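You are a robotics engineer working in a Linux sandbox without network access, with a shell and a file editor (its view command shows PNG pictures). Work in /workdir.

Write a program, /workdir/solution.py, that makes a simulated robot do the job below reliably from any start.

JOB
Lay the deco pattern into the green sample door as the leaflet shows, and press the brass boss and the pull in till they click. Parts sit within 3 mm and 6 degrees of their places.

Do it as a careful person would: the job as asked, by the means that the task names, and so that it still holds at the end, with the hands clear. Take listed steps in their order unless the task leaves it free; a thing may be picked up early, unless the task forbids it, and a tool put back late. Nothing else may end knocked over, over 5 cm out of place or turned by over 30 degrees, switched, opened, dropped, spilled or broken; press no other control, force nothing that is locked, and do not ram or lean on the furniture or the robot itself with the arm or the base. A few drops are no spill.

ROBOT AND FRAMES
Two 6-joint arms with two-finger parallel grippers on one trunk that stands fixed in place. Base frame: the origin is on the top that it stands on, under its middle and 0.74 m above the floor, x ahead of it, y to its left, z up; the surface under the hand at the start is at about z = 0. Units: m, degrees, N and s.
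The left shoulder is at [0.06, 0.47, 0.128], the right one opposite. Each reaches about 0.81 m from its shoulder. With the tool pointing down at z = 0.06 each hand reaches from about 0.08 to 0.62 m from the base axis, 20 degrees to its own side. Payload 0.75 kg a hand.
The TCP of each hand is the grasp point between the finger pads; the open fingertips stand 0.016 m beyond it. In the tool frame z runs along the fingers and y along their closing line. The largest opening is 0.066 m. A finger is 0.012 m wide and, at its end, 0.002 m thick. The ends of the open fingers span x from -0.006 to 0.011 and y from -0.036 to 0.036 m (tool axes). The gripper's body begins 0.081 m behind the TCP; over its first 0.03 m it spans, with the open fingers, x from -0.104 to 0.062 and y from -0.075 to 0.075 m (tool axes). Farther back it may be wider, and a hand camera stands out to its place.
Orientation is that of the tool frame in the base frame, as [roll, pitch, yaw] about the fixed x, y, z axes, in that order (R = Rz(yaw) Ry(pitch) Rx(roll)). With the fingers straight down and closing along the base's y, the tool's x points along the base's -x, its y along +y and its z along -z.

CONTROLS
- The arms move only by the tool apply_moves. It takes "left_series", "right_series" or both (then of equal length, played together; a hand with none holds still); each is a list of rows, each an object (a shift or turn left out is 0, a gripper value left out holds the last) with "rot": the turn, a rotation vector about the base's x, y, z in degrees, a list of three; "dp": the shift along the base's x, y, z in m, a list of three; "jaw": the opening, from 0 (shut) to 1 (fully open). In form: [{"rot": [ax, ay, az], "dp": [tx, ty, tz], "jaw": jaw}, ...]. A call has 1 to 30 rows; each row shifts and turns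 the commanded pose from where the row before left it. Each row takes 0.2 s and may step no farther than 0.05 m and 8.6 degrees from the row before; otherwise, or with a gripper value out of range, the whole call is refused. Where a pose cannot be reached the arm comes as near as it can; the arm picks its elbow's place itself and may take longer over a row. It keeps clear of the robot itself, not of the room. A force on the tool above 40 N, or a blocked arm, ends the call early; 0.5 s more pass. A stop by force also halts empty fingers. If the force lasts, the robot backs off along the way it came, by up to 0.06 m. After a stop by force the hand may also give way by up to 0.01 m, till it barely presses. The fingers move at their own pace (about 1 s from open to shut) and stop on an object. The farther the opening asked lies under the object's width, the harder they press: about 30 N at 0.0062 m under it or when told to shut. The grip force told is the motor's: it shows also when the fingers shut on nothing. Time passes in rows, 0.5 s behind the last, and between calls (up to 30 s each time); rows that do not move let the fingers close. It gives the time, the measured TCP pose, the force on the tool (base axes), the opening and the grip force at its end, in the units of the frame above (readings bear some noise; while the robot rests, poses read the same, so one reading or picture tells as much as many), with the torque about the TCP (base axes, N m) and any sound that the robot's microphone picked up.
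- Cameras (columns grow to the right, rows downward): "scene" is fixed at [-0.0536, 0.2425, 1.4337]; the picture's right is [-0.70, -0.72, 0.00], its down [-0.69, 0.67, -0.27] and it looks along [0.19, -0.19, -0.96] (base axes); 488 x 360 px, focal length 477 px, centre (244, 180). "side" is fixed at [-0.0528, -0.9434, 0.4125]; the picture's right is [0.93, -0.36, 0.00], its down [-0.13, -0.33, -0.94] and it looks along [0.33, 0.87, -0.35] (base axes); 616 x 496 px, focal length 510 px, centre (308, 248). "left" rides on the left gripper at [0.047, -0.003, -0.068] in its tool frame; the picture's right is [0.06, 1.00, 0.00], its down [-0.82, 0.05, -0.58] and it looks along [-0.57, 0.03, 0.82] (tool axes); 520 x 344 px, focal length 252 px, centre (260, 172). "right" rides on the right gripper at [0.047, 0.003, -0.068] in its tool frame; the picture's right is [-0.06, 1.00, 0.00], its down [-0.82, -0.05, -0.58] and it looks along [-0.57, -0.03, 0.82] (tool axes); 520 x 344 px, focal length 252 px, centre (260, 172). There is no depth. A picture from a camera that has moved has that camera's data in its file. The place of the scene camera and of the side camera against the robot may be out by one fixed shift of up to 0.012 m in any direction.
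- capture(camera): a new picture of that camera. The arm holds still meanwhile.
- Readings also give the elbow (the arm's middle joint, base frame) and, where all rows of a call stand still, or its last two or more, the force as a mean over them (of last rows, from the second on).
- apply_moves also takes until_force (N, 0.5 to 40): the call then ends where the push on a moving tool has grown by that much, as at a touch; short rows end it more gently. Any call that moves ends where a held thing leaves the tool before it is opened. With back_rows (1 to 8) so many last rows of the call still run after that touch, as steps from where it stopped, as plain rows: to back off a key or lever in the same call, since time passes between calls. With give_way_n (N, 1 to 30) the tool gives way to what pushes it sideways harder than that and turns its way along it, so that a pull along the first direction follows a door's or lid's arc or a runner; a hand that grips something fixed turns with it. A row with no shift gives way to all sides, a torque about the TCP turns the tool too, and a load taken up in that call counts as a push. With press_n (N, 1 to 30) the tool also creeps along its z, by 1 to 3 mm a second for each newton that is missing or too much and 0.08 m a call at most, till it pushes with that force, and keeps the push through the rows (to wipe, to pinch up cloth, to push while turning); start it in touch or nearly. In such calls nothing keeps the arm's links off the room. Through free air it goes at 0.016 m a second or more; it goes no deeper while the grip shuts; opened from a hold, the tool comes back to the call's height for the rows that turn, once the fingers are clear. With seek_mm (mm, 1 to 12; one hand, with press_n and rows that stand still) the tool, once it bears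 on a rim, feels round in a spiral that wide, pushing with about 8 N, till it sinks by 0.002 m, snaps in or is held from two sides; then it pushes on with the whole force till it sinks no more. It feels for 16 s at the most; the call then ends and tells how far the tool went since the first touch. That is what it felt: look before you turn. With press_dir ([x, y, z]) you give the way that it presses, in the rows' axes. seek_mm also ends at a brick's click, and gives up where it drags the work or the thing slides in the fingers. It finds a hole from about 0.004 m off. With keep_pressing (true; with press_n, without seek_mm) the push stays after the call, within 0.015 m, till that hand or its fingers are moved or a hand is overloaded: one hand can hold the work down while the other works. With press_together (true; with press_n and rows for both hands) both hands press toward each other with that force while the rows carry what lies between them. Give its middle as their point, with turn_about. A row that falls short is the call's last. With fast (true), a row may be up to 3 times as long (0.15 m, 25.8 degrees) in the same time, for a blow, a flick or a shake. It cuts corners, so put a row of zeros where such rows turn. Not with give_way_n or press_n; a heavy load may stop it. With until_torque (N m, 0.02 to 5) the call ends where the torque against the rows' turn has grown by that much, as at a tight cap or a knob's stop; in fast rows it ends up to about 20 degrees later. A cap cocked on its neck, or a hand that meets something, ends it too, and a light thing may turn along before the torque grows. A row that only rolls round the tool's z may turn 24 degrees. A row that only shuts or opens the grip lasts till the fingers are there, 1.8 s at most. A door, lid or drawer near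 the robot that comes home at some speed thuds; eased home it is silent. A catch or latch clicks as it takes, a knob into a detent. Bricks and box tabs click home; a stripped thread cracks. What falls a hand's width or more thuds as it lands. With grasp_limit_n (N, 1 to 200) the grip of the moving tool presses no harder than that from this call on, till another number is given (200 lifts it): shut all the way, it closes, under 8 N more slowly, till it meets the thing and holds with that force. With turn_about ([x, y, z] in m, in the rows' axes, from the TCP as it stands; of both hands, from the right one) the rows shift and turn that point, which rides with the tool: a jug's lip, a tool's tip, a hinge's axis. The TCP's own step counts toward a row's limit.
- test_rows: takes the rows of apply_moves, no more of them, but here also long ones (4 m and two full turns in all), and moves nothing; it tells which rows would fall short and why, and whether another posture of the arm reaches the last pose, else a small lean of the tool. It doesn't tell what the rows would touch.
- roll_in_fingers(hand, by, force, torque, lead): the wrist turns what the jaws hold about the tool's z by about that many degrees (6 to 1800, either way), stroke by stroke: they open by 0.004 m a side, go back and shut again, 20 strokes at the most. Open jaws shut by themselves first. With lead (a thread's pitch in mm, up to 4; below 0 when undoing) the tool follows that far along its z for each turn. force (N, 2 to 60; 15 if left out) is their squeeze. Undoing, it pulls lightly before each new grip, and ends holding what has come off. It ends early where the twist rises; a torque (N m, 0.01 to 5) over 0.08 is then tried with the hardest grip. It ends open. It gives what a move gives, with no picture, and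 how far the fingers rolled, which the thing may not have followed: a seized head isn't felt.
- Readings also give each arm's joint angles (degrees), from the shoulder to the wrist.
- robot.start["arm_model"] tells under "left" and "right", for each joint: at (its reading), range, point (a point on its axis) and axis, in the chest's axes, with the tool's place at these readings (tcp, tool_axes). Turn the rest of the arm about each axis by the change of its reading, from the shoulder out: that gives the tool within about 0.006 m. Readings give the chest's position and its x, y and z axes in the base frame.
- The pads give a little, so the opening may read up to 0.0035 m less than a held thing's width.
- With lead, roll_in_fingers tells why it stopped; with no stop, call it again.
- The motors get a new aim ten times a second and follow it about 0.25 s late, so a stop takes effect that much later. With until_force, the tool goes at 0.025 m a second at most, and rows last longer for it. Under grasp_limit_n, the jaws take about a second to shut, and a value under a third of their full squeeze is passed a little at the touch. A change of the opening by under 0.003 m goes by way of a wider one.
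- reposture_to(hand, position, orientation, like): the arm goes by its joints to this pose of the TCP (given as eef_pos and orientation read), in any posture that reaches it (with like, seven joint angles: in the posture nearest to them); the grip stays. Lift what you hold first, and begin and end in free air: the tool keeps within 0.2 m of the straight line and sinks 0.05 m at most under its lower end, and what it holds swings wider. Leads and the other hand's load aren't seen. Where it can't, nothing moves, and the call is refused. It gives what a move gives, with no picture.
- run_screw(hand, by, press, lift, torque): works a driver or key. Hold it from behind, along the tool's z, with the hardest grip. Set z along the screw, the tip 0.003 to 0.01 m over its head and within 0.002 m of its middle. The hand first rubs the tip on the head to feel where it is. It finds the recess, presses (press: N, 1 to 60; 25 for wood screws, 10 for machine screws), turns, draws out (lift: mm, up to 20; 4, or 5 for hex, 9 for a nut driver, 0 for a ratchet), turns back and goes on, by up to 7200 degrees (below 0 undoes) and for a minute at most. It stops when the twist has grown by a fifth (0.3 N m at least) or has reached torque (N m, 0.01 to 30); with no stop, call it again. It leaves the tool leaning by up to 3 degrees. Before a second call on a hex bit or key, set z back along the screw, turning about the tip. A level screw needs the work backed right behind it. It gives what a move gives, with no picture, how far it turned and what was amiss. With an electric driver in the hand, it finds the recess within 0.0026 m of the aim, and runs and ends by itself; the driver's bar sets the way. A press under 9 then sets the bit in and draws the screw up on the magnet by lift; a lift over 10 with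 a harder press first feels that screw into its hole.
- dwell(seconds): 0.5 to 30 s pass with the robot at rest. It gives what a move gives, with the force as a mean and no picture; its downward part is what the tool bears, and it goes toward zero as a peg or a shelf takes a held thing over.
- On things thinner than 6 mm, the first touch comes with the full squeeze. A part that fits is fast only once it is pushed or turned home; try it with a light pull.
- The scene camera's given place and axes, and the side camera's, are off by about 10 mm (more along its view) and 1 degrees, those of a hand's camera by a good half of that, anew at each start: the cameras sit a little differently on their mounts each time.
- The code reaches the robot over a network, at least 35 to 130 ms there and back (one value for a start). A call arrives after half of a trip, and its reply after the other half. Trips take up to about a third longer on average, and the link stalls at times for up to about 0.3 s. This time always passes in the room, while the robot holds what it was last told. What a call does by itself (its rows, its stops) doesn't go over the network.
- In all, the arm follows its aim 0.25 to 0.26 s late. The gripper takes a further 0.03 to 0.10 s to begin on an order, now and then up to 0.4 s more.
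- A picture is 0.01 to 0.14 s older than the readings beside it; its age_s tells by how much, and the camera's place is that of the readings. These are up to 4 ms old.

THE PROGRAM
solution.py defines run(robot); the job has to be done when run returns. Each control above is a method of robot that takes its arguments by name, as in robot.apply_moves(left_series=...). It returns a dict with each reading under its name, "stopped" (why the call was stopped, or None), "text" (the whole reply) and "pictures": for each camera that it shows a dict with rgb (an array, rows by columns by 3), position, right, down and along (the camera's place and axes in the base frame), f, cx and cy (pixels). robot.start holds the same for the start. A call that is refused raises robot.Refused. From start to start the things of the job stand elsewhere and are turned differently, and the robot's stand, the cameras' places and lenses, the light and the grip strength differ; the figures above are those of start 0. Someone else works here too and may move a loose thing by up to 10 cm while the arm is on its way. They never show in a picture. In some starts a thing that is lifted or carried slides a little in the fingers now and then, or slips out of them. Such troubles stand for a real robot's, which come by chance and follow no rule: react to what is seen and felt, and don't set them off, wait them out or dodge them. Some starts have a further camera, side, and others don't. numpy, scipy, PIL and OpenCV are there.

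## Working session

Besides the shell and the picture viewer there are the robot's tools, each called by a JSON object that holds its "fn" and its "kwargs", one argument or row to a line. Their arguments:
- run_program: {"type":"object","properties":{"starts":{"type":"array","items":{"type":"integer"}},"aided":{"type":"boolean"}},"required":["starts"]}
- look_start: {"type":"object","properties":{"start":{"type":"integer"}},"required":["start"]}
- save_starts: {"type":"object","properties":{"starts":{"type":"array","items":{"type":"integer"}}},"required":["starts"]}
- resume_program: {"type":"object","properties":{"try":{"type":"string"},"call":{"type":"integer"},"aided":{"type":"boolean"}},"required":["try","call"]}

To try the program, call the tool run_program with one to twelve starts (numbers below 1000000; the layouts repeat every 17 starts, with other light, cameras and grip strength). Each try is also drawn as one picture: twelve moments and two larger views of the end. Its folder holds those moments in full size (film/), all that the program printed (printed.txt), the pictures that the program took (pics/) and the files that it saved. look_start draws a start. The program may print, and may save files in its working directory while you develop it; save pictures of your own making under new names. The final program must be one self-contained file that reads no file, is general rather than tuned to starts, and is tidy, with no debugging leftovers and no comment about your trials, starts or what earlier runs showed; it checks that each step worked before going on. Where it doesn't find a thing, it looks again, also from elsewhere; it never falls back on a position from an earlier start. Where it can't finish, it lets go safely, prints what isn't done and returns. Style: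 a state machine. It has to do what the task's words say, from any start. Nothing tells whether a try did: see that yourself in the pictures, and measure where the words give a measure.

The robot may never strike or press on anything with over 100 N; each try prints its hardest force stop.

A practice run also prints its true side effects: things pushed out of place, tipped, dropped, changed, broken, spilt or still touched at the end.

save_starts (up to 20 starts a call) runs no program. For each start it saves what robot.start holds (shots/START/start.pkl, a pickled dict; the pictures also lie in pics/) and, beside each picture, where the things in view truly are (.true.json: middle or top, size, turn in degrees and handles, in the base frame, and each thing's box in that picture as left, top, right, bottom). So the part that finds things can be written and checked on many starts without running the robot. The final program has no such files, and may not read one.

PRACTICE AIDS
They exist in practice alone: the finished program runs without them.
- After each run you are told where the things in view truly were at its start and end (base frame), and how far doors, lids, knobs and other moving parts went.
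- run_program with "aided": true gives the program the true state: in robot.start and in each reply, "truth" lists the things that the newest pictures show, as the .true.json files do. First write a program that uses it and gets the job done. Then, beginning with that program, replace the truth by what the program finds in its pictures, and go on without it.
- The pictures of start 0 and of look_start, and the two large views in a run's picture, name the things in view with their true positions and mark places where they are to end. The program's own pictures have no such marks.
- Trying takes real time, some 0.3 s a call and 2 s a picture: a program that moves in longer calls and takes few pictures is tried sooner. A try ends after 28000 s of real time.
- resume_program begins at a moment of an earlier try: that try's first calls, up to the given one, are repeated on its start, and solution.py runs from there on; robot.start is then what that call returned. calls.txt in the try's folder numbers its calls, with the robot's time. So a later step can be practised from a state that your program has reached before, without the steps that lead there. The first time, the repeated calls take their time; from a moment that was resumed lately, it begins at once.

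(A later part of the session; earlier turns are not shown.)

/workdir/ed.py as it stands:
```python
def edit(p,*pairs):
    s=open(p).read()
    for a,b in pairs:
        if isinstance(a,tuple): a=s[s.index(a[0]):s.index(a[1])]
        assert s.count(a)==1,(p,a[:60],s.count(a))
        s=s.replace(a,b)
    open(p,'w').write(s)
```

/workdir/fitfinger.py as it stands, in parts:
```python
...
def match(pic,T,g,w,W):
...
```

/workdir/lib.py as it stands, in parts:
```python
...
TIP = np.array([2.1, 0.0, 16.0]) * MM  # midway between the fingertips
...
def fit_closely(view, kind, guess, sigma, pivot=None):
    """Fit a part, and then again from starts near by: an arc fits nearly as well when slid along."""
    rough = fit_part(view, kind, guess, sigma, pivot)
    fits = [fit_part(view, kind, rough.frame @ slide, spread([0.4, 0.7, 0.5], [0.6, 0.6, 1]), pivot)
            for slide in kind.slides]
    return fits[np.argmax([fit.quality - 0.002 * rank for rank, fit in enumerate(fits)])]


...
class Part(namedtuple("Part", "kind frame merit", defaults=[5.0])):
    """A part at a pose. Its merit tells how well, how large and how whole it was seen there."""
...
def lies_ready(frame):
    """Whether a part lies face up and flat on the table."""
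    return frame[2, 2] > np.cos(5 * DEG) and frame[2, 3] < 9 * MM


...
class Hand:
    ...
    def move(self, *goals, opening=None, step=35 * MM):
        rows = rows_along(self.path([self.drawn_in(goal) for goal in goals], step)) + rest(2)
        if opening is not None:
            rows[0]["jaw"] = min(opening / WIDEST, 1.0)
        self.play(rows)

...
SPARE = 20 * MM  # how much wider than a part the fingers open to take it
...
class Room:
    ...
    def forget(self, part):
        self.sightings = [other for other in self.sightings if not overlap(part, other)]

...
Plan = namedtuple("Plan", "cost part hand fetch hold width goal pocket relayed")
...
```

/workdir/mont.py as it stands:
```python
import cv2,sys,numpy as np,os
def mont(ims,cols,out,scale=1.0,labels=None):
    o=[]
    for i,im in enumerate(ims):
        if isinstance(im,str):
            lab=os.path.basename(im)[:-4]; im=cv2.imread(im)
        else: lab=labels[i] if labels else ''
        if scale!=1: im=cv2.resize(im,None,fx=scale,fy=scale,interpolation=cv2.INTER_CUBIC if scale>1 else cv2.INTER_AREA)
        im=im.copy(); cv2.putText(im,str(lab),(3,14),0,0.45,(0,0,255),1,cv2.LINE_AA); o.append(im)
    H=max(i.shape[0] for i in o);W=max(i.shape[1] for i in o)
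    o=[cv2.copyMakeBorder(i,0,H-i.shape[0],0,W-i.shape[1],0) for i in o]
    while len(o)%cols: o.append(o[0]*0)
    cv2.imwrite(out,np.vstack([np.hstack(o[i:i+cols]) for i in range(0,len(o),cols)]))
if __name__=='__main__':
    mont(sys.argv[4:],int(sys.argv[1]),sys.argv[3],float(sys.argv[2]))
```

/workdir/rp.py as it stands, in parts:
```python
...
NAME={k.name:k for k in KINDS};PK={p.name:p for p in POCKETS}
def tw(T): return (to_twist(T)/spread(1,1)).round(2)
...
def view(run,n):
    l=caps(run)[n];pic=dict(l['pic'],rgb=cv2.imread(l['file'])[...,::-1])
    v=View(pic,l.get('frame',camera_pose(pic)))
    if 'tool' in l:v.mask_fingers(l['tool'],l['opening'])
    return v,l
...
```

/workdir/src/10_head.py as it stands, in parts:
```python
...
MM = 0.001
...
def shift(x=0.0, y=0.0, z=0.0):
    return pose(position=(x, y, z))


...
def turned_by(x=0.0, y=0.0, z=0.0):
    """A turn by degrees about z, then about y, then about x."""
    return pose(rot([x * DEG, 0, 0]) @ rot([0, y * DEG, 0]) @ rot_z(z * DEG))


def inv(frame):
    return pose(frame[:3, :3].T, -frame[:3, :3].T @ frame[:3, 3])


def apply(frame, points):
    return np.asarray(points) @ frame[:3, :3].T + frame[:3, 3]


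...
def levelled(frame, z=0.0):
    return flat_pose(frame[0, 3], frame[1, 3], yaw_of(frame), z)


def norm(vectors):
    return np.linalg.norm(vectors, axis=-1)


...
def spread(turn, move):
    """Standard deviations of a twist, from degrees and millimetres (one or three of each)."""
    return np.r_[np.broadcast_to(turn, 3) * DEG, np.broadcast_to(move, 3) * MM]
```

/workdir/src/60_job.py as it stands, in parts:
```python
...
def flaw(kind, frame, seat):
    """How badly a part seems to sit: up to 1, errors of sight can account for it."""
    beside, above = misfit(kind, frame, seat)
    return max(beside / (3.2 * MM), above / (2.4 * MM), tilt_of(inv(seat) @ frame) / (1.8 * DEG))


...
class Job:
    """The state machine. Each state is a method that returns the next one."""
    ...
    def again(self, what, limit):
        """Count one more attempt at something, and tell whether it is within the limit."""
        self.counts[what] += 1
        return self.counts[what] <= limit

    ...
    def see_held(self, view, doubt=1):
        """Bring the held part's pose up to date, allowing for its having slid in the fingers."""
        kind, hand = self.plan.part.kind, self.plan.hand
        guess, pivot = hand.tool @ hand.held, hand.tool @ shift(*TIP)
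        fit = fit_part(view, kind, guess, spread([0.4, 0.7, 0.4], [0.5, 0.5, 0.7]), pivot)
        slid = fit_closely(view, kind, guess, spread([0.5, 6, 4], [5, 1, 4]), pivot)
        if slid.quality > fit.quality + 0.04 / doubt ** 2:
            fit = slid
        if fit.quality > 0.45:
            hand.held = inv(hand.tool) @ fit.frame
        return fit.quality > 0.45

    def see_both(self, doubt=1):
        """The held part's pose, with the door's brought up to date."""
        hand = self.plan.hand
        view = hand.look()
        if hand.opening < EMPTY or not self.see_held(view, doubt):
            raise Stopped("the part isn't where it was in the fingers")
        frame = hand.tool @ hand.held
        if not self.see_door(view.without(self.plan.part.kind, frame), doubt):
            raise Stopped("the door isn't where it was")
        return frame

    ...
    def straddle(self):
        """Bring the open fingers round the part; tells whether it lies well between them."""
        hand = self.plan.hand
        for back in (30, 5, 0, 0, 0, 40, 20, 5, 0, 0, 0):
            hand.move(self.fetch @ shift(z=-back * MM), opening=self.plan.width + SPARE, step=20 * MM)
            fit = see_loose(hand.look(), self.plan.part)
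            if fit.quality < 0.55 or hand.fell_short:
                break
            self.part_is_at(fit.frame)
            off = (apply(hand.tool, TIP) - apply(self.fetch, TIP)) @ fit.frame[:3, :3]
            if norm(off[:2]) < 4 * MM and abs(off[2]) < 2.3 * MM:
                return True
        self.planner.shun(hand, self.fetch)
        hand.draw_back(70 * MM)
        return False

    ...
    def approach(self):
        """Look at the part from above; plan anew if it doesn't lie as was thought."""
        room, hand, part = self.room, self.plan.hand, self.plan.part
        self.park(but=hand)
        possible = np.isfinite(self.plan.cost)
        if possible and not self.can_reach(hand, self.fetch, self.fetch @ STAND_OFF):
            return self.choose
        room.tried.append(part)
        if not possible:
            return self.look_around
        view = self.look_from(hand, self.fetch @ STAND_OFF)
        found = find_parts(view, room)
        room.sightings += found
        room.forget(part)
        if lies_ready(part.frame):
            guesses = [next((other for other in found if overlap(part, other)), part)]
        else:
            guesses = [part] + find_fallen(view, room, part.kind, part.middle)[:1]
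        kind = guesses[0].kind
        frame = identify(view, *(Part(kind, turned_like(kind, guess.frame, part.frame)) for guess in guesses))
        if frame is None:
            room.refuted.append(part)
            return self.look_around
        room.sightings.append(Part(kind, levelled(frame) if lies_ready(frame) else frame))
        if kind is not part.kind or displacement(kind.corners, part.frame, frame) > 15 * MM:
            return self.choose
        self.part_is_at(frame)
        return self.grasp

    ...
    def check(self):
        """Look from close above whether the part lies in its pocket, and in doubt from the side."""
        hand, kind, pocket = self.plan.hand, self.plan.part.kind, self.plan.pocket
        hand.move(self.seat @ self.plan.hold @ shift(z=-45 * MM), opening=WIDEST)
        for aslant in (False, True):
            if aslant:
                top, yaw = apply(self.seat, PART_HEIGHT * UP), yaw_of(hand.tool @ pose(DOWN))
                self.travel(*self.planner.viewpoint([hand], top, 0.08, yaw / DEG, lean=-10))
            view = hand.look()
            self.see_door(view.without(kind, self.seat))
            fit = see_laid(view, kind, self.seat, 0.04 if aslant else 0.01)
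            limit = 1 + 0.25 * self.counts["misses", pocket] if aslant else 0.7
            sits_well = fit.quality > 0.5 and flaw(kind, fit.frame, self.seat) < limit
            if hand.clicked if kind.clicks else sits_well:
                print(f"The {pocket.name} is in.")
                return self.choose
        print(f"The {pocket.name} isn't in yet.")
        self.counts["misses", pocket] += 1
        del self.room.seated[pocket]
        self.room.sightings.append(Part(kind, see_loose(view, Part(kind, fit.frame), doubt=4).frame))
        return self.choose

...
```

```bash
cd /workdir; cat dev/harness.py; ls runs | tail -30; cat summ3.py; cat rp.py
```

```text
# ---- dev harness
import pickle, os, time, traceback, io
np.set_printoptions(suppress=True, linewidth=220, precision=2)
def tw(T): return (to_twist(T) / spread(1, 1)).round(2)
START = int(os.getcwd().split('start')[-1]) if 'start' in os.getcwd() else -1
class Logged:
    def __init__(s, robot):
        s.r = robot; s.start = robot.start; s.Refused = robot.Refused; s.log = []; s.out = open('notes.txt', 'w'); s.truth = robot.start.get('truth'); s.state = ''; s.clock = 0; s.npic = 0; s.last = robot.start; s.n0 = 0
    @property
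    def n(s): return s.n0 + len(s.log)
    def __getattr__(s, name):
        def call(**kw):
            r = getattr(s.r, name)(**kw)
            s.log.append(dict(name=name, kw=kw, state=s.state, r={k: v for k, v in r.items() if k not in ('pictures', 'text')}))
            if name == 'capture':
                s.truth = r.get('truth'); s.npic += 1
                s.log[-1].update(n=s.npic, pic={k: v for k, v in r['pictures'][kw['camera']].items() if k != 'rgb'})
            elif 'clock' in r: s.clock = r['clock']; s.last = r
            extra = [l for l in r['text'].split('\n') if not l.startswith(('left_', 'right_', 'chest', 'clock', 'left joints', 'right joints', 'stops so far'))]
            if name == 'test_rows':
                if any('fall short' in k for k in r): s.say('   ?', s.n, r['text'][:30], r['text'][r['text'].find('('):][:110])
                return r
            if name != 'capture' and (extra or r.get('stopped')): s.say('   !', s.n, str(extra)[:200])
            return r
        return call
    def say(s, *a): print(*a, file=s.out, flush=True)
def dumps(obj, R):
    G = globals()
    class P(pickle.Pickler):
        def persistent_id(s, o):
            if o is R: return ('R', 0)
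            if isinstance(o, Kind): return ('K', KINDS.index(o))
            if isinstance(o, Pocket): return ('P', o.name)
            if isinstance(o, type) and G.get(o.__name__) is o: return ('C', o.__name__)
    b = io.BytesIO(); P(b, 2).dump(obj); return b.getvalue()
def loads(data, R):
    class U(pickle.Unpickler):
        def persistent_load(s, i): return R if i[0] == 'R' else KINDS[i[1]] if i[0] == 'K' else next(p for p in POCKETS if p.name == i[1]) if i[0] == 'P' else globals()[i[1]]
    return U(io.BytesIO(data)).load()
def wrap_method(cls, name, after):
    f = getattr(cls, name)
    def g(self, *a, **k):
        r = f(self, *a, **k); after(self, r, *a); return r
    g.__name__ = name; setattr(cls, name, g)
def true_of(R, kind, frame):
    c = kind.middle_at(frame)
    m = sorted([t for t in R.truth or [] if t['name'] == kind.name], key=lambda t: norm(t['centre'][:2] - c[:2]))
    return (np.array(m[0]['centre']) * 1000, m[0]['yaw'], m[0].get('tilt')) if m else None
def brief(p): return (p.kind.name.split()[-2], *(p.kind.middle_at(p.frame) / MM).round().astype(int).tolist(), 'tilt %.0f' % (np.arccos(p.frame[2, 2].clip(-1, 1)) / DEG), round(float(p.merit), 2))
def extras(job, R): pass
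def run(robot):
    global fit_model, fit_closely, print, see_loose, looks_seated
    R = Logged(robot); fits = []; fm = fit_model; pr = print; snaps = {}
    def logged_print(*a, **k):
        if 'file' in k: return pr(*a, **k)
        R.say('>>', *a)
        if a[0].startswith(('Not done', 'The pattern')): pr(*a)
    print = logged_print
    def logged_fit(*a, **k):
        f = fm(*a, **k); fits.append(f); del fits[:-20]; return f
    fit_model = logged_fit
    fc = fit_closely; close = []
    def logged_close(*a, **k):
        f = fc(*a, **k); close[:] = [f]; return f
    fit_closely = logged_close
    if robot.start.get('clock', 0) > 0 or 'arm_model' not in robot.start:
        name, call, *state = open('/workdir/dev/resume.txt').read().split()
        old = pickle.load(open(f'/workdir/runs/{name}/snaps.pkl', 'rb')); R.n0 = int(call)
        first, data = [(s, d) for (n, s), d in old.items() if n == int(call) and s in (state or [s])][0]
        job = Job.__new__(Job); job.__dict__.update(loads(data, R)); job.robot = R; job.find_door = lambda: getattr(job, first)
    else: job = Job(R)
    def on_look(h, v):
        p = job.plan
        R.log[-1].update(frame=v.frame, tool=h.tool, opening=h.opening, held=h.held, door=job.door, roomdoor=job.room.door, seated={q.name: f for q, f in job.room.seated.items()},
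                         plan=p and dict(kind=p.part.kind.name, frame=p.part.frame, hold=p.hold, fetch=p.fetch, goal=p.goal, pocket=p.pocket and p.pocket.name))
    wrap_method(Hand, 'look', on_look)
    def on_both(j, frame, *a):
        k = j.plan.part.kind; h = j.plan.hand
        a, off, drop, lever = j.correction(frame); rel = inv(j.seat) @ turned_like(k, frame, j.seat); t = true_of(R, k, frame)
        R.say('  p%d' % R.npic, 'rel', tw(rel), 'off %.2f drop %.1f top %.1f' % (off / MM, drop * lever / MM, misfit(k, frame, j.seat)[1] / MM), 'held', tw(j.plan.hold @ h.held).round(1), 'q', [round(f.quality, 2) for f in (fits[-3 - len(k.slides)], close[0], fits[-1])], fits[-1].count, 'tz', t and t[0][2])
    wrap_method(Job, 'see_both', on_both)
    wrap_method(Job, 'rub', lambda j, r, *a: R.say('  wiggled'))
    wrap_method(Job, 'shut', lambda j, r, *a: R.say('  shut', r, '%.1f' % (j.plan.hand.opening / MM)))
    sl = see_loose; ls = looks_seated
    def logged_loose(view, part, **k):
        f = sl(view, part, **k)
        R.say('  p%d' % R.npic, 'loose q %.2f n %d' % (f.quality, f.count), 'tool-aim', tw(inv(f.frame @ job.plan.fetch) @ job.plan.hand.tool).round(1), brief(Part(part.kind, f.frame))[1:5], *([true_of(R, part.kind, f.frame)] if k.get('doubt') == 3 else [])); return f
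    see_loose = logged_loose
    def logged_seated(view, kind, seat):
        r = ls(view, kind, seat); f = close[0]; R.say('  p%d' % R.npic, 'inspect', kind.name, r, '%.2f' % f.quality, f.count, np.array(misfit(kind, f.frame, seat)) / MM); return r
    looks_seated = logged_seated
    global see_laid
    sla = see_laid
    def logged_laid(view, k, seat, b):
        f = sla(view, k, seat, b)
        R.say('  p%d' % R.npic, 'after', tw(inv(seat) @ turned_like(k, f.frame, seat)), np.array(misfit(k, f.frame, seat)) / MM, round(f.quality, 2), round(close[0].quality, 2), 'clicked', job.plan.hand.clicked, true_of(R, k, f.frame)); return f
    see_laid = logged_laid
    def on_survey(j, r):
        R.say('  door', j.room.door[:2, 3] / MM, yaw_of(j.room.door) / DEG, 'leaflet', None if j.room.leaflet is None else (j.room.leaflet[:2, 3] / MM, round(yaw_of(j.room.leaflet) / DEG)), [len(h.calibration.sightings) for h in j.hands], [tw(h.base) for h in j.hands])
        R.say('  loose', [brief(p) for p in j.room.loose()])
    wrap_method(Job, 'survey', on_survey)
    def on_choose(j, r):
        p = j.plan
        if r.__name__ in ('approach', 'look_around'):
            R.say('=====', p.hand.side, p.part.kind.name, '->', p.pocket.name, 'cost %.1f' % p.cost, 'at', brief(p.part)[1:], 'lean %.0f' % (tilt_of(p.hold) / DEG * np.sign(p.hold[2, 0])), 'sway %.0f' % (norm(rot_vector((inv(p.fetch) @ p.hold)[:3, :3])) / DEG),
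                  'TURN' if p.goal is None else ('RELAY' if p.relayed else ''), 'polar', p.hand.linkage.polar((p.part.frame if p.goal is None else p.goal) @ p.hold)[:4])
    wrap_method(Job, 'choose', on_choose)
    def on_around(j, r):
        k = j.plan.part.kind; R.truth = list({tuple(t['centre']): t for l in R.log[-12:] for t in l['r'].get('truth') or []}.values())
        R.say('  p%d' % R.npic, 'TRUTH', [(t['centre'], t.get('tilt')) for t in R.truth or [] if t['name'] == k.name and norm(t['centre'][:2] - j.plan.part.frame[:2, 3]) < .2], 'KNOWN', [brief(p)[1:] for p in j.room.loose() if p.kind is k])
    wrap_method(Job, 'look_around', on_around)
    def on_offer(j, r):
        if r.__name__ == 'take':
            R.say('  offered cost %.1f' % j.plan.cost, 'q %.2f' % close[0].quality, brief(j.plan.part), 'tools apart %.0f' % (angle_between(j.giving.hand.tool[:3, 2], j.fetch[:3, 2]) / DEG), 'gap %.1f' % (gap_between(j.giving.hand.tool, np.array(j.giving.width), j.fetch, np.array(j.plan.width + SPARE)) / MM), 'held', tw(j.giving.hold @ j.giving.hand.held).round(1))
    wrap_method(Job, 'offer', on_offer)
    extras(job, R)
    def save(): pickle.dump(R.log, open('log.pkl', 'wb')); pickle.dump(snaps, open('snaps.pkl', 'wb'))
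    for name in STATES:
        def make(f, name):
            def g(self):
                R.state = name; R.say('[%s] call %d t=%.0f cpu=%.0f' % (name, R.n, R.clock, time.process_time()))
                snaps[R.n, name] = dumps({k: v for k, v in self.__dict__.items() if k not in ('robot', 'door_guesses', 'find_door')}, R)
                if name == 'choose': save()
                return f(self)
            g.__name__ = name; return g
        setattr(Job, name, make(getattr(Job, name), name))
    try: job.run()
    except Exception: R.say(traceback.format_exc()); raise
    finally: save()
STATES = 'find_door calibrate survey choose approach look_around grasp carry offer take insert press release check put_back set_down recover follow_door inspect finish'.split()
013_start31
013_start32
013_start35
013_start36
013_start5
013_start7
015_start17
015_start200
015_start201
015_start202
015_start203
015_start204
015_start205
015_start206
015_start207
015_start208
015_start30
015_start35
016_start300
016_start301
016_start302
016_start303
016_start304
016_start305
016_start306
016_start307
016_start308
016_start309
016_start310
016_start311
import sys,glob,re
for f in sorted(glob.glob(f'runs/{sys.argv[1]}_*/notes.txt')):
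    L=open(f).read().split('\n');o=[];cur='';n=0;ins=[]
    for l in L:
        if l.startswith('====='):
            cur=l.split('->')[1].split('cost')[0].strip()
            if 'RELAY' in l or 'TURN' in l:o.append(cur+(' RELAY' if 'RELAY' in l else ' TURN'))
        if l.startswith('>>') and ' is in.' not in l and 'complete' not in l:o.append(cur+': '+l[3:90])
        if l.startswith('   ?'):o.append('?')
        if 'shut False' in l:o.append(cur+' shutF')
        if l.startswith('['):
            if n>9:o.append(f'{cur} {st} {n} pics')
            n=0;st=l.split(']')[0][1:]
            if st in('put_back','survey','follow_door') and cur:o.append(st)
        elif re.match(r'  p\d+ (rel|loose)',l):n+=1
    t=[l for l in L if l.startswith('[')][-1]
    print(f[5:-10],t,'wig',sum('wiggled' in l for l in L),o)
import os;os.environ['OMP_NUM_THREADS']='1'
from dv import *
from lib import *
np.set_printoptions(precision=2,suppress=True,linewidth=170)
NAME={k.name:k for k in KINDS};PK={p.name:p for p in POCKETS}
def tw(T): return (to_twist(T)/spread(1,1)).round(2)
_c={}
def caps(run):
    if run not in _c:
        log=pickle.load(open(f'runs/{run}/log.pkl','rb'));_c[run]={l['n']:l for l in log if l['name']=='capture'}
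        fs=sorted(f for f in glob.glob(f'runs/{run}/pics/*.png') if not os.path.basename(f).startswith('000_'))
        fs.sort(key=lambda f:int(os.path.basename(f).split('_')[0]))
        for n,f in enumerate(fs,1):
            if n in _c[run]:_c[run][n]['file']=f
    return _c[run]
def view(run,n):
    l=caps(run)[n];pic=dict(l['pic'],rgb=cv2.imread(l['file'])[...,::-1])
    v=View(pic,l.get('frame',camera_pose(pic)))
    if 'tool' in l:v.mask_fingers(l['tool'],l['opening'])
    return v,l
def crop(im,c,w,h,scale):
    x,y=int(c[0]*scale-w/2),int(c[1]*scale-h/2);x=min(max(x,0),im.shape[1]-w);y=min(max(y,0),im.shape[0]-h);return im[y:y+h,x:x+w]
def part_marks(v,k,F): return k.seen_marks(apply(inv(F),v.eye)).moved(F)
```

```bash
cd /workdir; grep -n "inspect\|after\|isn't" runs/016_start303/notes.txt | tail -50 | cut -c1-230; echo; grep -n "p10[3-9]\|p11[0-2]" runs/016_start306/notes.txt | cut -c1-230
```

```text
29:  p50 after [-1.07 -0.55  0.01 -0.26  0.14  0.6 ] [0.29 0.94] 0.75 0.75 clicked True (array([300., -89.,  27.]), -119.0, 0)
51:  p61 after [ 0.71 -0.05  0.89 -0.28  0.7  -0.38] [ 1.52 -0.26] 0.79 0.79 clicked False (array([ 300., -120.,   25.]), -180.0, 0)
71:  p70 after [-0.52  0.25 -0.31  0.51  0.58 -1.39] [ 0.93 -0.88] 0.85 0.85 clicked False (array([300., -58.,  25.]), 0.0, 0)
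93:  p80 after [ 0.89  0.68 -0.03  0.83  0.11 -0.2 ] [0.84 0.35] 0.85 0.85 clicked False (array([374., -90.,  25.]), -90.0, 0)
116:  p91 after [ 5.29  1.07  0.07 -1.27  1.4  -2.09] [ 2.04 -0.93] 0.8 0.78 clicked False (array([224., -88.,  25.]), 90.0, 0)
117:  p92 after [ 1.05  0.53  0.51 -0.41  0.7  -0.43] [ 1.26 -0.03] 0.81 0.81 clicked False (array([224., -88.,  25.]), 90.0, 0)
139:  p103 after [ 0.48  0.09  0.63 -1.48  0.16  0.85] [1.63 0.95] 0.76 0.76 clicked False (array([ 300., -165.,   25.]), -180.0, 0)
178:  p120 after [ 5.32  1.05 -0.23  0.12  1.24  0.03] [1.49 1.19] 0.86 0.85 clicked False (array([300., -14.,  25.]), 0.0, 0)
179:  p121 after [ 0.19 -0.02 -0.39  1.16  0.05  0.7 ] [1.24 0.73] 0.8 0.8 clicked False (array([300., -14.,  25.]), 0.0, 0)
213:  p138 after [ 0.28  0.01  1.1  -0.28 -0.26 -0.44] [ 1.07 -0.39] 0.8 0.8 clicked False (array([381.,  37.,  25.]), 136.0, 0)
233:  p147 after [-5.37  1.26 -0.68  1.07 -2.06 -0.33] [2.75 2.26] 0.77 0.74 clicked False (array([ 218., -217.,   25.]), -45.0, 0)
234:  p148 after [-0.38  0.69  1.38  0.51 -0.79  1.46] [1.91 2.01] 0.77 0.77 clicked False (array([ 218., -217.,   25.]), -45.0, 0)
255:  p158 after [-0.18 -1.22 -0.06  0.05  0.34 -1.16] [ 0.39 -0.25] 0.85 0.85 clicked False (array([ 380., -217.,   25.]), 45.0, 0)
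276:  p168 after [ 5.29  0.13  0.55 -0.05  1.65  0.13] [2.08 1.05] 0.82 0.8 clicked False (array([218.,  37.,  25.]), -134.0, 0)
277:  p169 after [-0.93 -0.69 -0.29 -0.32 -0.42  1.19] [0.72 1.87] 0.82 0.82 clicked False (array([218.,  37.,  25.]), -134.0, 0)
298:  p179 after [-0.19  0.3  -0.03 -0.05  0.14  0.62] [0.16 0.76] 0.88 0.88 clicked False (array([ 300., -225.,   25.]), -90.0, 0)
320:  p190 after [ 0.18  0.07 -0.17 -0.42  0.38 -0.15] [ 0.62 -0.1 ] 0.89 0.89 clicked False (array([299.,  46.,  25.]), 90.0, 0)
343:  p200 after [-0.16  0.13 -0.24 -0.04 -0.34  3.22] [0.42 3.28] 0.81 0.81 clicked True (array([ 413., -142.,   31.]), -90.0, 0)
346:[inspect] call 591 t=923 cpu=217
347:  p201 inspect gold half ring False 0.75 37 [3.18 0.59]
348:  p201 inspect gold half ring True 0.77 207 [1.19 1.08]
349:  p201 inspect long teal arc True 0.89 45 [1.74 1.  ]
350:  p201 inspect long teal arc False 0.78 197 [2.13 0.51]
351:  p201 inspect long cream arc False 0.00 0 [0. 0.]
352:  p201 inspect long cream arc True 0.79 217 [0.77 1.35]
353:  p201 inspect short green arc True 0.72 170 [0.19 0.47]
354:  p201 inspect short green arc False 0.00 0 [0. 0.]
355:  p201 inspect short green arc False 0.00 0 [0. 0.]
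356:  p201 inspect short green arc True 0.81 164 [1.13 0.07]
357:  p201 inspect orange diamond False 0.00 0 [0. 0.]
358:  p201 inspect orange diamond True 0.85 120 [0.37 0.46]
359:  p202 inspect gold half ring True 0.71 240 [1.52 2.11]
360:  p202 inspect long teal arc True 0.78 138 [1.6  0.69]
361:  p202 inspect long cream arc True 0.71 233 [0.17 0.6 ]
362:  p202 inspect short green arc True 0.77 171 [0.63 0.15]
363:  p202 inspect short green arc False 0.71 32 [ 3.05 -0.01]
364:  p202 inspect orange diamond True 0.84 120 [0.43 0.88]
366:  p203 after [ 0.01 -0.34  0.27 -1.97  0.35  2.21] [2.05 2.46] 0.78 0.78 clicked True (array([ 380., -217.,   25.]), 45.0, 0)
367:  p204 after [ 0.22 -1.21 -0.36 -2.46  0.34  2.32] [2.64 3.17] 0.72 0.72 clicked True (array([ 380., -217.,   25.]), 45.0, 0)
368:>> The short green arc (far right) isn't in yet.
389:  p213 after [ 5.44 -0.54 -0.56 -0.92  2.17 -0.74] [2.81 0.21] 0.78 0.77 clicked False (array([ 380., -217.,   25.]), 45.0, 0)
390:  p214 after [ 0.12 -1.9  -0.75 -2.68  0.13  2.53] [2.99 3.9 ] 0.72 0.72 clicked False (array([ 380., -217.,   25.]), 45.0, 0)
391:>> The short green arc (far right) isn't in yet.
417:  p226 after [ 0.63  0.08 -0.46 -0.53  0.44  0.2 ] [0.96 0.32] 0.76 0.76 clicked False (array([ 380., -217.,   25.]), 45.0, 0)
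420:[inspect] call 667 t=1040 cpu=243

144:  p103 loose q 0.80 n 208 tool-aim [ 0.4 -0.1  0.8 -1.8 -0.1 -5. ] (404, 354, 9, 'tilt 1')
145:  p104 loose q 0.79 n 217 tool-aim [ 0.2 -0.1 -1.   1.4  0.4  0.1] (405, 355, 8, 'tilt 1')
159:  p109 rel [-0.74  5.7   0.35  3.07  3.29 37.6 ] off 8.85 drop 34.8 top 43.5 held [-1.7  7.   0.2  3.9  1.9 -3.3] q [0.34, 0.45, 0.79] 420 tz 54.0
160:  p110 rel [-0.61  7.43 -1.95 -6.35 -3.98  9.77] off 9.28 drop 5.9 top 17.5 held [-2.8 12.9 -1.3 -2.6 -0.8 -7.7] q [0.36, 0.85, 0.79] 340 tz 35.0
161:  p111 rel [-0.65  2.37 -0.59  0.71 -1.59 11.44] off 0.83 drop 8.4 top 14.0 held [-2.9 12.8 -1.3 -2.6 -0.8 -7.5] q [0.85, 0.87, 0.79] 352 tz 36.0
162:  p112 rel [ 0.91  1.24 -0.33 -0.6   0.89 -0.1 ] off 0.84 drop -3.1 top 1.0 held [-2.5 11.2 -0.8 -2.4 -0.6 -6.9] q [0.88, 0.88, 0.81] 252 tz 25.0
```

```bash
cd /workdir; python - <<'E'
import glob,re
for f in sorted(glob.glob('runs/016_*/notes.txt')):
    L=open(f).read().split('\n');blk=None
    for l in L:
        if l.startswith('['):
            if blk and len(blk)>=6:
                print(f,head); print('\n'.join(x[:120] for x in blk))
            blk=[] if l.startswith(('[grasp','[take')) else None
        elif l.startswith('====='): head=l[:120]
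        elif blk is not None and 'loose' in l: blk.append(l)
E
```

```text
runs/016_start305/notes.txt ===== right long cream arc -> long cream arc (left) cost 1.6 at (507, -109, 9, 'tilt 0', 0.37) lean 0 sway 0  polar [ 1.
  p101 loose q 0.85 n 228 tool-aim [ -0.5   0.6   0.    2.3   0.  -18.1] (506, -109, 8, 'tilt 0')
  p102 loose q 0.83 n 230 tool-aim [ 0.7 -0.1 -0.2 -0.5  0.  -8.8] (506, -110, 8, 'tilt 1')
  p103 loose q 0.84 n 228 tool-aim [ 1.  -0.3 -0.1 -1.4 -0.1 -6.8] (507, -109, 8, 'tilt 1')
  p104 loose q 0.84 n 228 tool-aim [ 0.2 -0.6 -0.  -1.7  1.2 -3. ] (507, -109, 8, 'tilt 1')
  p105 loose q 0.84 n 226 tool-aim [-0.5  0.3 -0.1  0.6  1.8  3.2] (506, -109, 8, 'tilt 1')
  p106 loose q 0.85 n 232 tool-aim [ -1.    1.    0.    0.9  -0.2 -26.9] (506, -109, 8, 'tilt 1')
  p107 loose q 0.85 n 230 tool-aim [ -0.2   0.1   0.    0.2  -1.3 -18.4] (506, -109, 8, 'tilt 1')
  p108 loose q 0.84 n 231 tool-aim [ 0.   0.   0.2  0.5 -0.8 -7.9] (507, -109, 8, 'tilt 1')
  p109 loose q 0.84 n 229 tool-aim [ 0.4 -0.1  0.1  0.5 -0.7 -2.9] (506, -109, 8, 'tilt 1')
  p110 loose q 0.84 n 228 tool-aim [ 0.4 -0.3  0.1  0.2 -0.1 -0.4] (506, -109, 8, 'tilt 1')
runs/016_start310/notes.txt ===== right long cream arc -> long cream arc (right) cost 2.8 at (505, -83, 9, 'tilt 0', 0.21) lean 0 sway 8  polar [ 1.
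  p103 loose q 0.74 n 235 tool-aim [  0.4  -0.3   0.8   3.1  -3.  -35. ] (504, -81, 9, 'tilt 0')
  p104 loose q 0.74 n 225 tool-aim [-0.6  0.1  0.4  0.4 -0.5 -3.5] (504, -82, 9, 'tilt 1')
  p105 loose q 0.75 n 221 tool-aim [-0.3  0.  -0.5 -0.5  0.4  3.1] (504, -81, 9, 'tilt 1')
  p106 loose q 0.71 n 222 tool-aim [-0.4  0.4 -0.   0.6  1.7  5.5] (504, -81, 9, 'tilt 1')
  p107 loose q 0.73 n 222 tool-aim [-0.5  0.2  0.2  0.1  1.9  5.4] (504, -81, 9, 'tilt 1')
  p108 loose q 0.75 n 237 tool-aim [ -0.8   0.4   0.    1.    1.5 -33.5] (505, -81, 9, 'tilt 1')
  p109 loose q 0.74 n 232 tool-aim [  1.   -0.3  -0.3  -1.1  -1.6 -26. ] (505, -82, 9, 'tilt 0')
  p110 loose q 0.75 n 217 tool-aim [  1.5  -0.7  -1.   -4.4  -2.7 -20.8] (505, -83, 10, 'tilt 1')
  p111 loose q 0.72 n 225 tool-aim [-0.8  0.2  0.7  1.6  2.9  2.3] (505, -82, 9, 'tilt 1')
  p112 loose q 0.74 n 222 tool-aim [-0.4  0.   0.3  0.5 -0.3  3. ] (505, -82, 9, 'tilt 1')
  p113 loose q 0.75 n 222 tool-aim [-0.4  0.   0.3  0.6 -0.   3.1] (505, -82, 9, 'tilt 1')
runs/016_start310/notes.txt ===== right long cream arc -> long cream arc (right) cost 3.5 at (506, -87, 9, 'tilt 0', 5.0) lean 0 sway 8  polar [1.01
  p120 loose q 0.78 n 232 tool-aim [ -0.6   0.   -0.3   1.2   3.2 -34.2] (505, -85, 8, 'tilt 1')
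  p121 loose q 0.77 n 220 tool-aim [ 0.1 -0.2 -0.2  1.4 -0.5 -5.1] (505, -85, 9, 'tilt 1')
  p122 loose q 0.74 n 233 tool-aim [ 0.9 -0.1 -0.1  0.2 -2.6  3. ] (505, -85, 9, 'tilt 1')
  p123 loose q 0.75 n 223 tool-aim [-0.1  0.1  0.1 -0.3  0.   4. ] (505, -85, 9, 'tilt 1')
  p124 loose q 0.75 n 230 tool-aim [ 0.   0.3  0.  -0.2 -0.5  4.9] (505, -85, 9, 'tilt 1')
  p125 loose q 0.76 n 238 tool-aim [  1.6   0.5   0.2  -0.8  -3.7 -29.6] (505, -85, 9, 'tilt 1')
  p126 loose q 0.78 n 226 tool-aim [ -0.5  -0.3   0.1  -1.    3.  -26.4] (505, -85, 8, 'tilt 1')
  p127 loose q 0.80 n 222 tool-aim [ -1.6  -0.2   0.1  -0.5   4.7 -19.6] (505, -85, 9, 'tilt 1')
  p128 loose q 0.75 n 225 tool-aim [-0.2 -0.1  0.6 -0.3 -0.9 -0.5] (505, -84, 9, 'tilt 1')
runs/016_start310/notes.txt ===== right short green arc -> short green arc (far right) cost 1.3 at (498, -238, 9, 'tilt 0', 0.26) lean 0 sway 0  pol
  p137 loose q 0.78 n 175 tool-aim [  0.6   0.3   1.   -0.8  -2.2 -33. ] (498, -237, 11, 'tilt 0')
  p138 loose q 0.78 n 172 tool-aim [ 0.3 -0.1 -0.4 -0.8 -0.  -6.1] (498, -236, 10, 'tilt 0')
  p139 loose q 0.77 n 170 tool-aim [-0.5  0.  -0.1 -0.1  1.6  2.9] (498, -236, 10, 'tilt 0')
  p140 loose q 0.78 n 170 tool-aim [-0.3  0.   0.2  0.3  1.   3.1] (498, -237, 10, 'tilt 0')
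  p141 loose q 0.76 n 170 tool-aim [-0.3  0.   0.2  0.3  1.   3. ] (498, -237, 10, 'tilt 0')
  p142 loose q 0.77 n 172 tool-aim [ -1.3  -0.2  -0.6   1.1   1.1 -32.4] (498, -236, 9, 'tilt 0')
  p143 loose q 0.77 n 174 tool-aim [  1.   -0.    0.8  -0.8  -2.8 -22.9] (498, -237, 11, 'tilt 0')
  p144 loose q 0.73 n 172 tool-aim [  1.2   0.1  -0.3  -0.4  -1.  -16.4] (499, -237, 10, 'tilt 0')
  p145 loose q 0.78 n 172 tool-aim [ 0.1 -0.1  0.  -1.4  0.1 -1.9] (498, -237, 10, 'tilt 0')
```

```bash
cd /workdir; cp -r src src_016; python - <<'E'
from ed import edit
edit('src/60_job.py',
("""        slid = fit_closely(view, kind, guess, spread([0.5, 6, 4], [5, 1, 4]), pivot)
        if slid.quality > fit.quality + 0.04 / doubt ** 2:
            fit = slid
""","""        for lean, out in ((0, 0), (12, 4 * MM), (-12, 4 * MM)):
            start = pivot @ shift(z=out) @ turned_by(y=lean) @ inv(pivot) @ guess
            slid = fit_closely(view, kind, start, spread([0.5, 6, 4], [5, 1, 4]), pivot)
            if slid.quality > fit.quality + 0.04 / doubt ** 2:
                fit = slid
            if fit.quality > 0.65:
                break
"""),
("""        hand = self.plan.hand
        for back in (30, 5, 0, 0, 0, 40, 20, 5, 0, 0, 0):
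            hand.move(self.fetch @ shift(z=-back * MM), opening=self.plan.width + SPARE, step=20 * MM)
""","""        hand, lift = self.plan.hand, 0
        for back in (30, 5, 0, 0, 0, 0, 40, 20, 5, 0, 0, 0):
            hand.move(shift(z=lift) @ self.fetch @ shift(z=-back * MM),
                      opening=self.plan.width + SPARE, step=20 * MM)
"""),
("""            off = (apply(hand.tool, TIP) - apply(self.fetch, TIP)) @ fit.frame[:3, :3]
            if norm(off[:2]) < 4 * MM and abs(off[2]) < 2.3 * MM:
                return True
""","""            off = apply(hand.tool, TIP) - apply(self.fetch, TIP)
            if norm(off @ fit.frame[:3, :2]) < 4 * MM and abs(off @ fit.frame[:3, 2]) < 2.3 * MM:
                return True
            lift = lift + 3 * MM if off[2] < -2 * MM else 0  # friction swallows a small move upward
"""),
("""        room.sightings.append(Part(kind, levelled(frame) if lies_ready(frame) else frame))
""","""        room.forget(Part(kind, frame))
        room.sightings.append(Part(kind, levelled(frame) if lies_ready(frame) else frame))
"""),
("""        for aslant in (False, True):
            if aslant:
""","""        tolerance = 1 if self.again(("checks", pocket), 1) else 1.5
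        for aslant in (False, True):
            if aslant:
"""),
("""            limit = 1 + 0.25 * self.counts["misses", pocket] if aslant else 0.7
            sits_well = fit.quality > 0.5 and flaw(kind, fit.frame, self.seat) < limit
""","""            limit = tolerance if aslant else 0.7
            sits_well = fit.quality > 0.5 and flaw(kind, fit.frame, self.seat) < limit
"""),
("""        self.counts["misses", pocket] += 1
""",""))
E
./build.sh; cat > t_held.py <<'E'
from rp import *
import sys
class H: pass
def test(run,n):
    v,l=view(run,n);h=H();h.tool=l['tool'];h.held=l['held'];k=NAME[l['plan']['kind']]
    j=Job.__new__(Job);j.plan=Plan(0,Part(k,None),h,None,l['plan']['hold'],0,None,None,False)
    import lib
    fc=lib.fit_closely;qs=[]
    def g(*a,**kw):
        f=fc(*a,**kw);qs.append(round(f.quality,2));return f
    lib.fit_closely=g
    r=j.see_held(v,2);lib.fit_closely=fc
    print(run,n,k.name,r,qs,tw(l['plan']['hold']@h.held))
for n in (105,106,107,108,109,110):
    try:test('016_start306',n)
    except Exception as e:print(n,repr(e))
E
python t_held.py; sed -n 143,165p runs/016_start306/notes.txt | cut -c1-200
```

```text
016_start306 105 long cream arc False [0.38, 0.41, 0.29] [-0.02  0.1   0.    1.34  0.26  0.1 ]
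016_start306 106 long cream arc True [0.42, 0.85] [ -5.1   25.54  -0.9   -7.28  -1.49 -12.13]
016_start306 107 long cream arc True [0.43, 0.85] [ -5.23  25.61  -0.6   -7.93  -1.64 -11.3 ]
016_start306 108 long cream arc True [0.42, 0.86] [ -5.08  25.26  -0.46  -7.67  -1.49 -11.81]
016_start306 109 long cream arc True [0.45, 0.86] [ -5.15  25.5   -0.63  -7.85  -1.62 -11.14]
016_start306 110 long cream arc True [0.85] [-2.77 12.9  -1.29 -2.61 -0.79 -7.66]
  p102 loose q 0.83 n 228 tool-aim [  0.9   0.3   0.2   1.4  -4.8 -34.4] (405, 355, 9, 'tilt 1')
  p103 loose q 0.80 n 208 tool-aim [ 0.4 -0.1  0.8 -1.8 -0.1 -5. ] (404, 354, 9, 'tilt 1')
  p104 loose q 0.79 n 217 tool-aim [ 0.2 -0.1 -1.   1.4  0.4  0.1] (405, 355, 8, 'tilt 1')
  shut True 20.7
[carry] call 312 t=477 cpu=120
[insert] call 315 t=483 cpu=120
>> Trouble: the part isn't where it was in the fingers
[recover] call 316 t=483 cpu=121
[follow_door] call 317 t=485 cpu=121
[carry] call 320 t=489 cpu=121
[insert] call 322 t=493 cpu=122
>> Trouble: the part isn't where it was in the fingers
[recover] call 323 t=493 cpu=122
[follow_door] call 324 t=495 cpu=122
[carry] call 327 t=499 cpu=123
[insert] call 329 t=504 cpu=123
  p109 rel [-0.74  5.7   0.35  3.07  3.29 37.6 ] off 8.85 drop 34.8 top 43.5 held [-1.7  7.   0.2  3.9  1.9 -3.3] q [0.34, 0.45, 0.79] 420 tz 54.0
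  p110 rel [-0.61  7.43 -1.95 -6.35 -3.98  9.77] off 9.28 drop 5.9 top 17.5 held [-2.8 12.9 -1.3 -2.6 -0.8 -7.7] q [0.36, 0.85, 0.79] 340 tz 35.0
  p111 rel [-0.65  2.37 -0.59  0.71 -1.59 11.44] off 0.83 drop 8.4 top 14.0 held [-2.9 12.8 -1.3 -2.6 -0.8 -7.5] q [0.85, 0.87, 0.79] 352 tz 36.0
  p112 rel [ 0.91  1.24 -0.33 -0.6   0.89 -0.1 ] off 0.84 drop -3.1 top 1.0 held [-2.5 11.2 -0.8 -2.4 -0.6 -6.9] q [0.88, 0.88, 0.81] 252 tz 25.0
  wiggled
  p113 rel [ 0.74  0.44  0.03 -0.04  0.24  0.13] off 0.39 drop -2.9 top 0.5 held [-2.5 10.8 -0.8 -2.1 -0.7 -6.8] q [0.88, 0.88, 0.82] 258 tz 25.0
[release] call 338 t=519 cpu=126
```

```bash
cd /workdir; cat dv.py | head -40; python - <<'E'
from rp import *
ims=[]
for n in (105,107,110):
    v,l=view('016_start306',n);ims.append(cv2.imread(l['file']))
cv2.imwrite('v/a.png',np.hstack(ims))
E
```

```text
import numpy as np,cv2,pickle,json
from scipy.spatial.transform import Rotation as Rot
from mont import mont
def camT(pic):
    T=np.eye(4); R=np.array([pic['right'],pic['down'],pic['along']]).T
    u,_,vt=np.linalg.svd(R); T[:3,:3]=u@vt; T[:3,3]=pic['position']; return T
def proj(T,pic,P):
    q=(P-T[:3,3])@T[:3,:3]; return q[...,:2]/q[...,2:]*pic['f']+[pic['cx']-.5,pic['cy']-.5]
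def rect(pic,T,x0,x1,y0,y1,z,res):
    xs=np.arange(x1,x0,-res);ys=np.arange(y1,y0,-res)
    X,Y=np.meshgrid(xs,ys,indexing='ij')
    uv=proj(T,pic,np.stack([X,Y,X*0+z],-1)).astype(np.float32)
    return cv2.remap(pic['rgb'],uv[...,0],uv[...,1],cv2.INTER_CUBIC)
import glob
def load(run):
    return pickle.load(open(glob.glob(f'runs/{run}/log.pkl')[0],'rb'))
def caps_of(log,tag,h=None):
    return [l for l in log if l['kind']=='cap' and l['tag'].startswith(tag) and (h is None or l['h']==h)]
def bgr(l): return np.ascontiguousarray(l['r']['pictures'][l['h']]['rgb'][...,::-1])
def toolT(r,h):
    T=np.eye(4);T[:3,:3]=Rot.from_euler('xyz',r[h+'_orientation'],degrees=True).as_matrix();T[:3,3]=r[h+'_eef_pos'];return T
def draw(view,marks,scale=1,im=None,col=(0,0,255)):
    if im is None: im=cv2.resize(view.image[...,::-1].astype(np.uint8),None,fx=scale,fy=scale,interpolation=cv2.INTER_CUBIC)
    uv=view.project(marks.points)
    for u in uv[view.shows(uv)]: cv2.circle(im,tuple(int(round(((a+.5)*scale-.5)*8)) for a in u),6,col,-1,cv2.LINE_AA,3)
    return im
```

View /workdir/v/a.png

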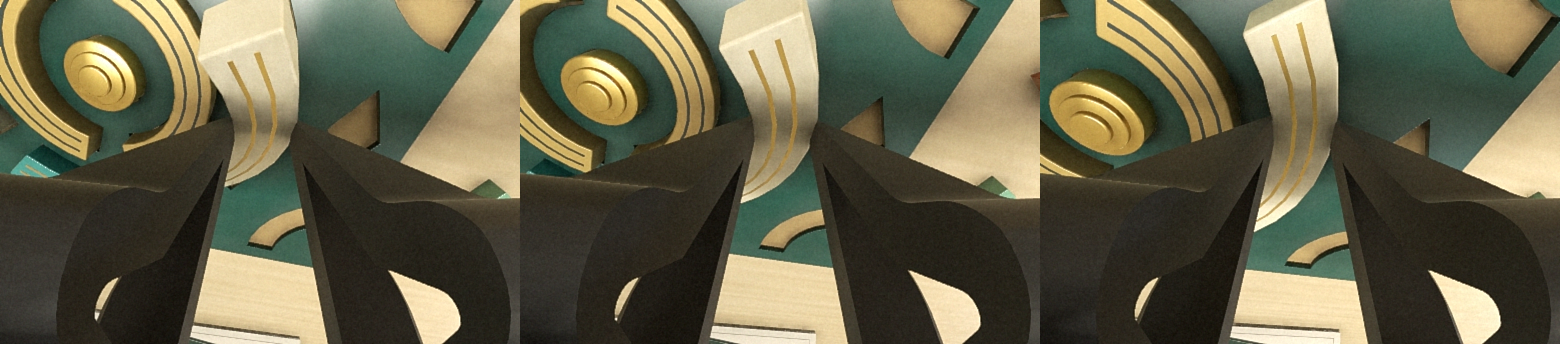

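```bash
cd /workdir; python - <<'E'
from ed import edit
edit('src/60_job.py',
("""        for lean, out in ((0, 0), (12, 4 * MM), (-12, 4 * MM)):
            start = pivot @ shift(z=out) @ turned_by(y=lean) @ inv(pivot) @ guess
""","""        for swing in (0, 14, -14, 28, -28):
            start = pivot @ shift(z=abs(swing) * 0.3 * MM) @ turned_by(y=swing) @ inv(pivot) @ guess
"""))
E
./build.sh; python t_held.py; cat >> t_held.py <<'E'
import re
print('low-quality cases')
for f in sorted(glob.glob('runs/01[56]_*/notes.txt')):
    for l in open(f):
        m=re.match(r'  p(\d+) rel .* held (\[.*?\]) q \[(.*?)\]',l)
        if m:
            q=[float(x) for x in m[3].split(',')]
            if max(q[:2])<0.66:
                print(m[2],q,end=' ');test(f.split('/')[1],int(m[1]))
E
python t_held.py | tail -n +7 | cut -c1-220 | head -50
```

```text
016_start306 105 long cream arc True [0.38, 0.53, 0.33, 0.84] [ -6.63  33.07  -0.71 -11.2   -2.31 -12.85]
016_start306 106 long cream arc True [0.42, 0.86] [ -5.    25.42  -0.5   -7.77  -1.49 -11.88]
016_start306 107 long cream arc True [0.43, 0.85] [ -5.23  25.62  -0.6   -7.94  -1.64 -11.31]
016_start306 108 long cream arc True [0.42, 0.86] [ -4.95  25.38  -0.41  -7.76  -1.42 -11.77]
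016_start306 109 long cream arc True [0.45, 0.84] [ -5.08  25.7   -0.54  -8.02  -1.56 -11.1 ]
016_start306 110 long cream arc True [0.85] [-2.77 12.9  -1.29 -2.61 -0.79 -7.66]
low-quality cases
[ 0.  -0.3 -0.4  0.7  1.4  0.6] [0.6, 0.63, 0.82] 016_start301 51 round brass boss True [0.63, 0.62, 0.61, 0.61, 0.45] [ 0.05 -0.27 -0.39  0.68  1.42  0.59]
[-0.1 -0.1 -0.4  0.8  1.4  0.6] [0.6, 0.61, 0.8] 016_start301 52 round brass boss True [0.61, 0.61, 0.53, 0.44, 0.53] [-0.08 -0.12 -0.39  0.82  1.37  0.55]
[-0.2 -0.1 -0.4  0.8  1.4  0.6] [0.6, 0.61, 0.81] 016_start301 53 round brass boss True [0.61, 0.61, 0.59, 0.45, 0.5] [-0.18 -0.06 -0.39  0.79  1.37  0.59]
[-0.2 -0.  -0.4  0.8  1.4  0.6] [0.62, 0.63, 0.8] 016_start301 54 round brass boss True [0.63, 0.62, 0.56, 0.49, 0.43] [-0.19 -0.03 -0.39  0.75  1.38  0.6 ]
[-1.7  7.   0.2  3.9  1.9 -3.3] [0.34, 0.45, 0.79] 016_start306 109 long cream arc True [0.45, 0.84] [ -5.08  25.7   -0.54  -8.02  -1.56 -11.1 ]
[ 0.5  2.3 -1.3 -2.1  0.1 -2.4] [0.51, 0.65, 0.71] 016_start307 173 brass tab pull True [0.65] [ 0.48  2.27 -1.33 -2.14  0.08 -2.41]
```

```bash
cd /workdir; grep -n "LEANS\|SWAYS" -r src | head; sed -n '/def make_grips/,/^$/p;/^Grips/,+40p' src/20_shapes.py | head -90
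```

```text
src/55_room.py:171:        costs += (SWAYS / (8 * DEG)) ** 2
src/20_shapes.py:167:LEANS = np.array([0, 10, -10, 20, -20, 28, -28, 35, -35]) * DEG
src/20_shapes.py:168:SWAYS = np.array([0, 8, -8, 15, -15]) * DEG
src/20_shapes.py:187:        ways = list(product(places, LEANS))
src/20_shapes.py:190:            for sway in SWAYS] for (frame, _, _), lean in ways])
```

```bash
cd /workdir; sed -n 160,215p src/20_shapes.py
```

```text
                                   np.tile([np.sign(end), 0, 0], (3, 1)), np.cross([1, 0, 0], out)))
        return Marks.joined(marks)


PART_HEIGHT = 17 * MM
INLAY_HEIGHT = 17.25 * MM
GRIP_HEIGHT = 9.5 * MM  # of the fingertips above a part's underside
LEANS = np.array([0, 10, -10, 20, -20, 28, -28, 35, -35]) * DEG
SWAYS = np.array([0, 8, -8, 15, -15]) * DEG

# Corners of a finger's outline in the tool frame, with y counted from its gripping face:
# up the camera's side, both corners of the tip, up the far side.
FINGER = np.array([[12.93, 14.23, -14], [7.14, 0.12, 16], [-2.88, -0.12, 15.08],
                   [-13.71, 2.92, -14.92]]) * MM
TIP = np.array([2.1, 0.0, 16.0]) * MM  # midway between the fingertips
WIDEST = 66 * MM


class Grips:
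    """Ways to hold a part, as poses of the tool in the part's frame.

    A place is the pose of the fingertips (z out of the part, y across it), the part's thickness
    there and a cost. In a hold the tool may lean about the closing line. To fetch the part it may
    also sway sideways: the shutting fingers set the part straight.
    """

    def __init__(self, places):
        ways = list(product(places, LEANS))
        self.fetches = np.array([[
            frame @ pose(rot([sway, 0, 0]) @ rot([0, lean, 0]) @ DOWN, 4 * MM * abs(lean) * UP) @ shift(*-TIP)
            for sway in SWAYS] for (frame, _, _), lean in ways])
        self.holds = self.fetches[:, 0]
        self.widths = np.array([width for (_, width, _), _ in ways])
        self.costs = np.array([cost + lean ** 2 * (4 if lean > 0 else 7) for (_, _, cost), lean in ways])


class Kind:
    """One sort of part. Its frame lies in its underside, with x along its length.

    `tints` bounds how much redder and yellower than the table it looks. `places` tells where it
    may be taken when it lies face up, and `tumbles` how else it can come to lie. `turns` tells in
    how many ways it fits its pocket, and is 0 for a round part.
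    """

    def __init__(self, name, tints, prisms, places, tumbles, lines=(), turns=1, clicks=False):
        self.name, self.tints, self.prisms, self.lines = name, tints, prisms, lines
        self.turns, self.clicks = turns, clicks
        self.outline = prisms[0].outline
        self.slides = [np.eye(4)]  # small motions that hardly change how it looks
        self.height = prisms[-1].high
        self.corners = np.vstack([np.insert(prism.outline, 2, z, axis=1)
                                  for prism in prisms for z in (prism.low, prism.high)])
        self.radius = norm(self.corners[:, :2]).max()
        self.symmetries = np.array([flat_pose(0, 0, 2 * np.pi * way / (turns or 12))
                                    for way in range(turns or 12)])
        self.flip = shift(z=prisms[0].high) @ turned_by(y=180)
```

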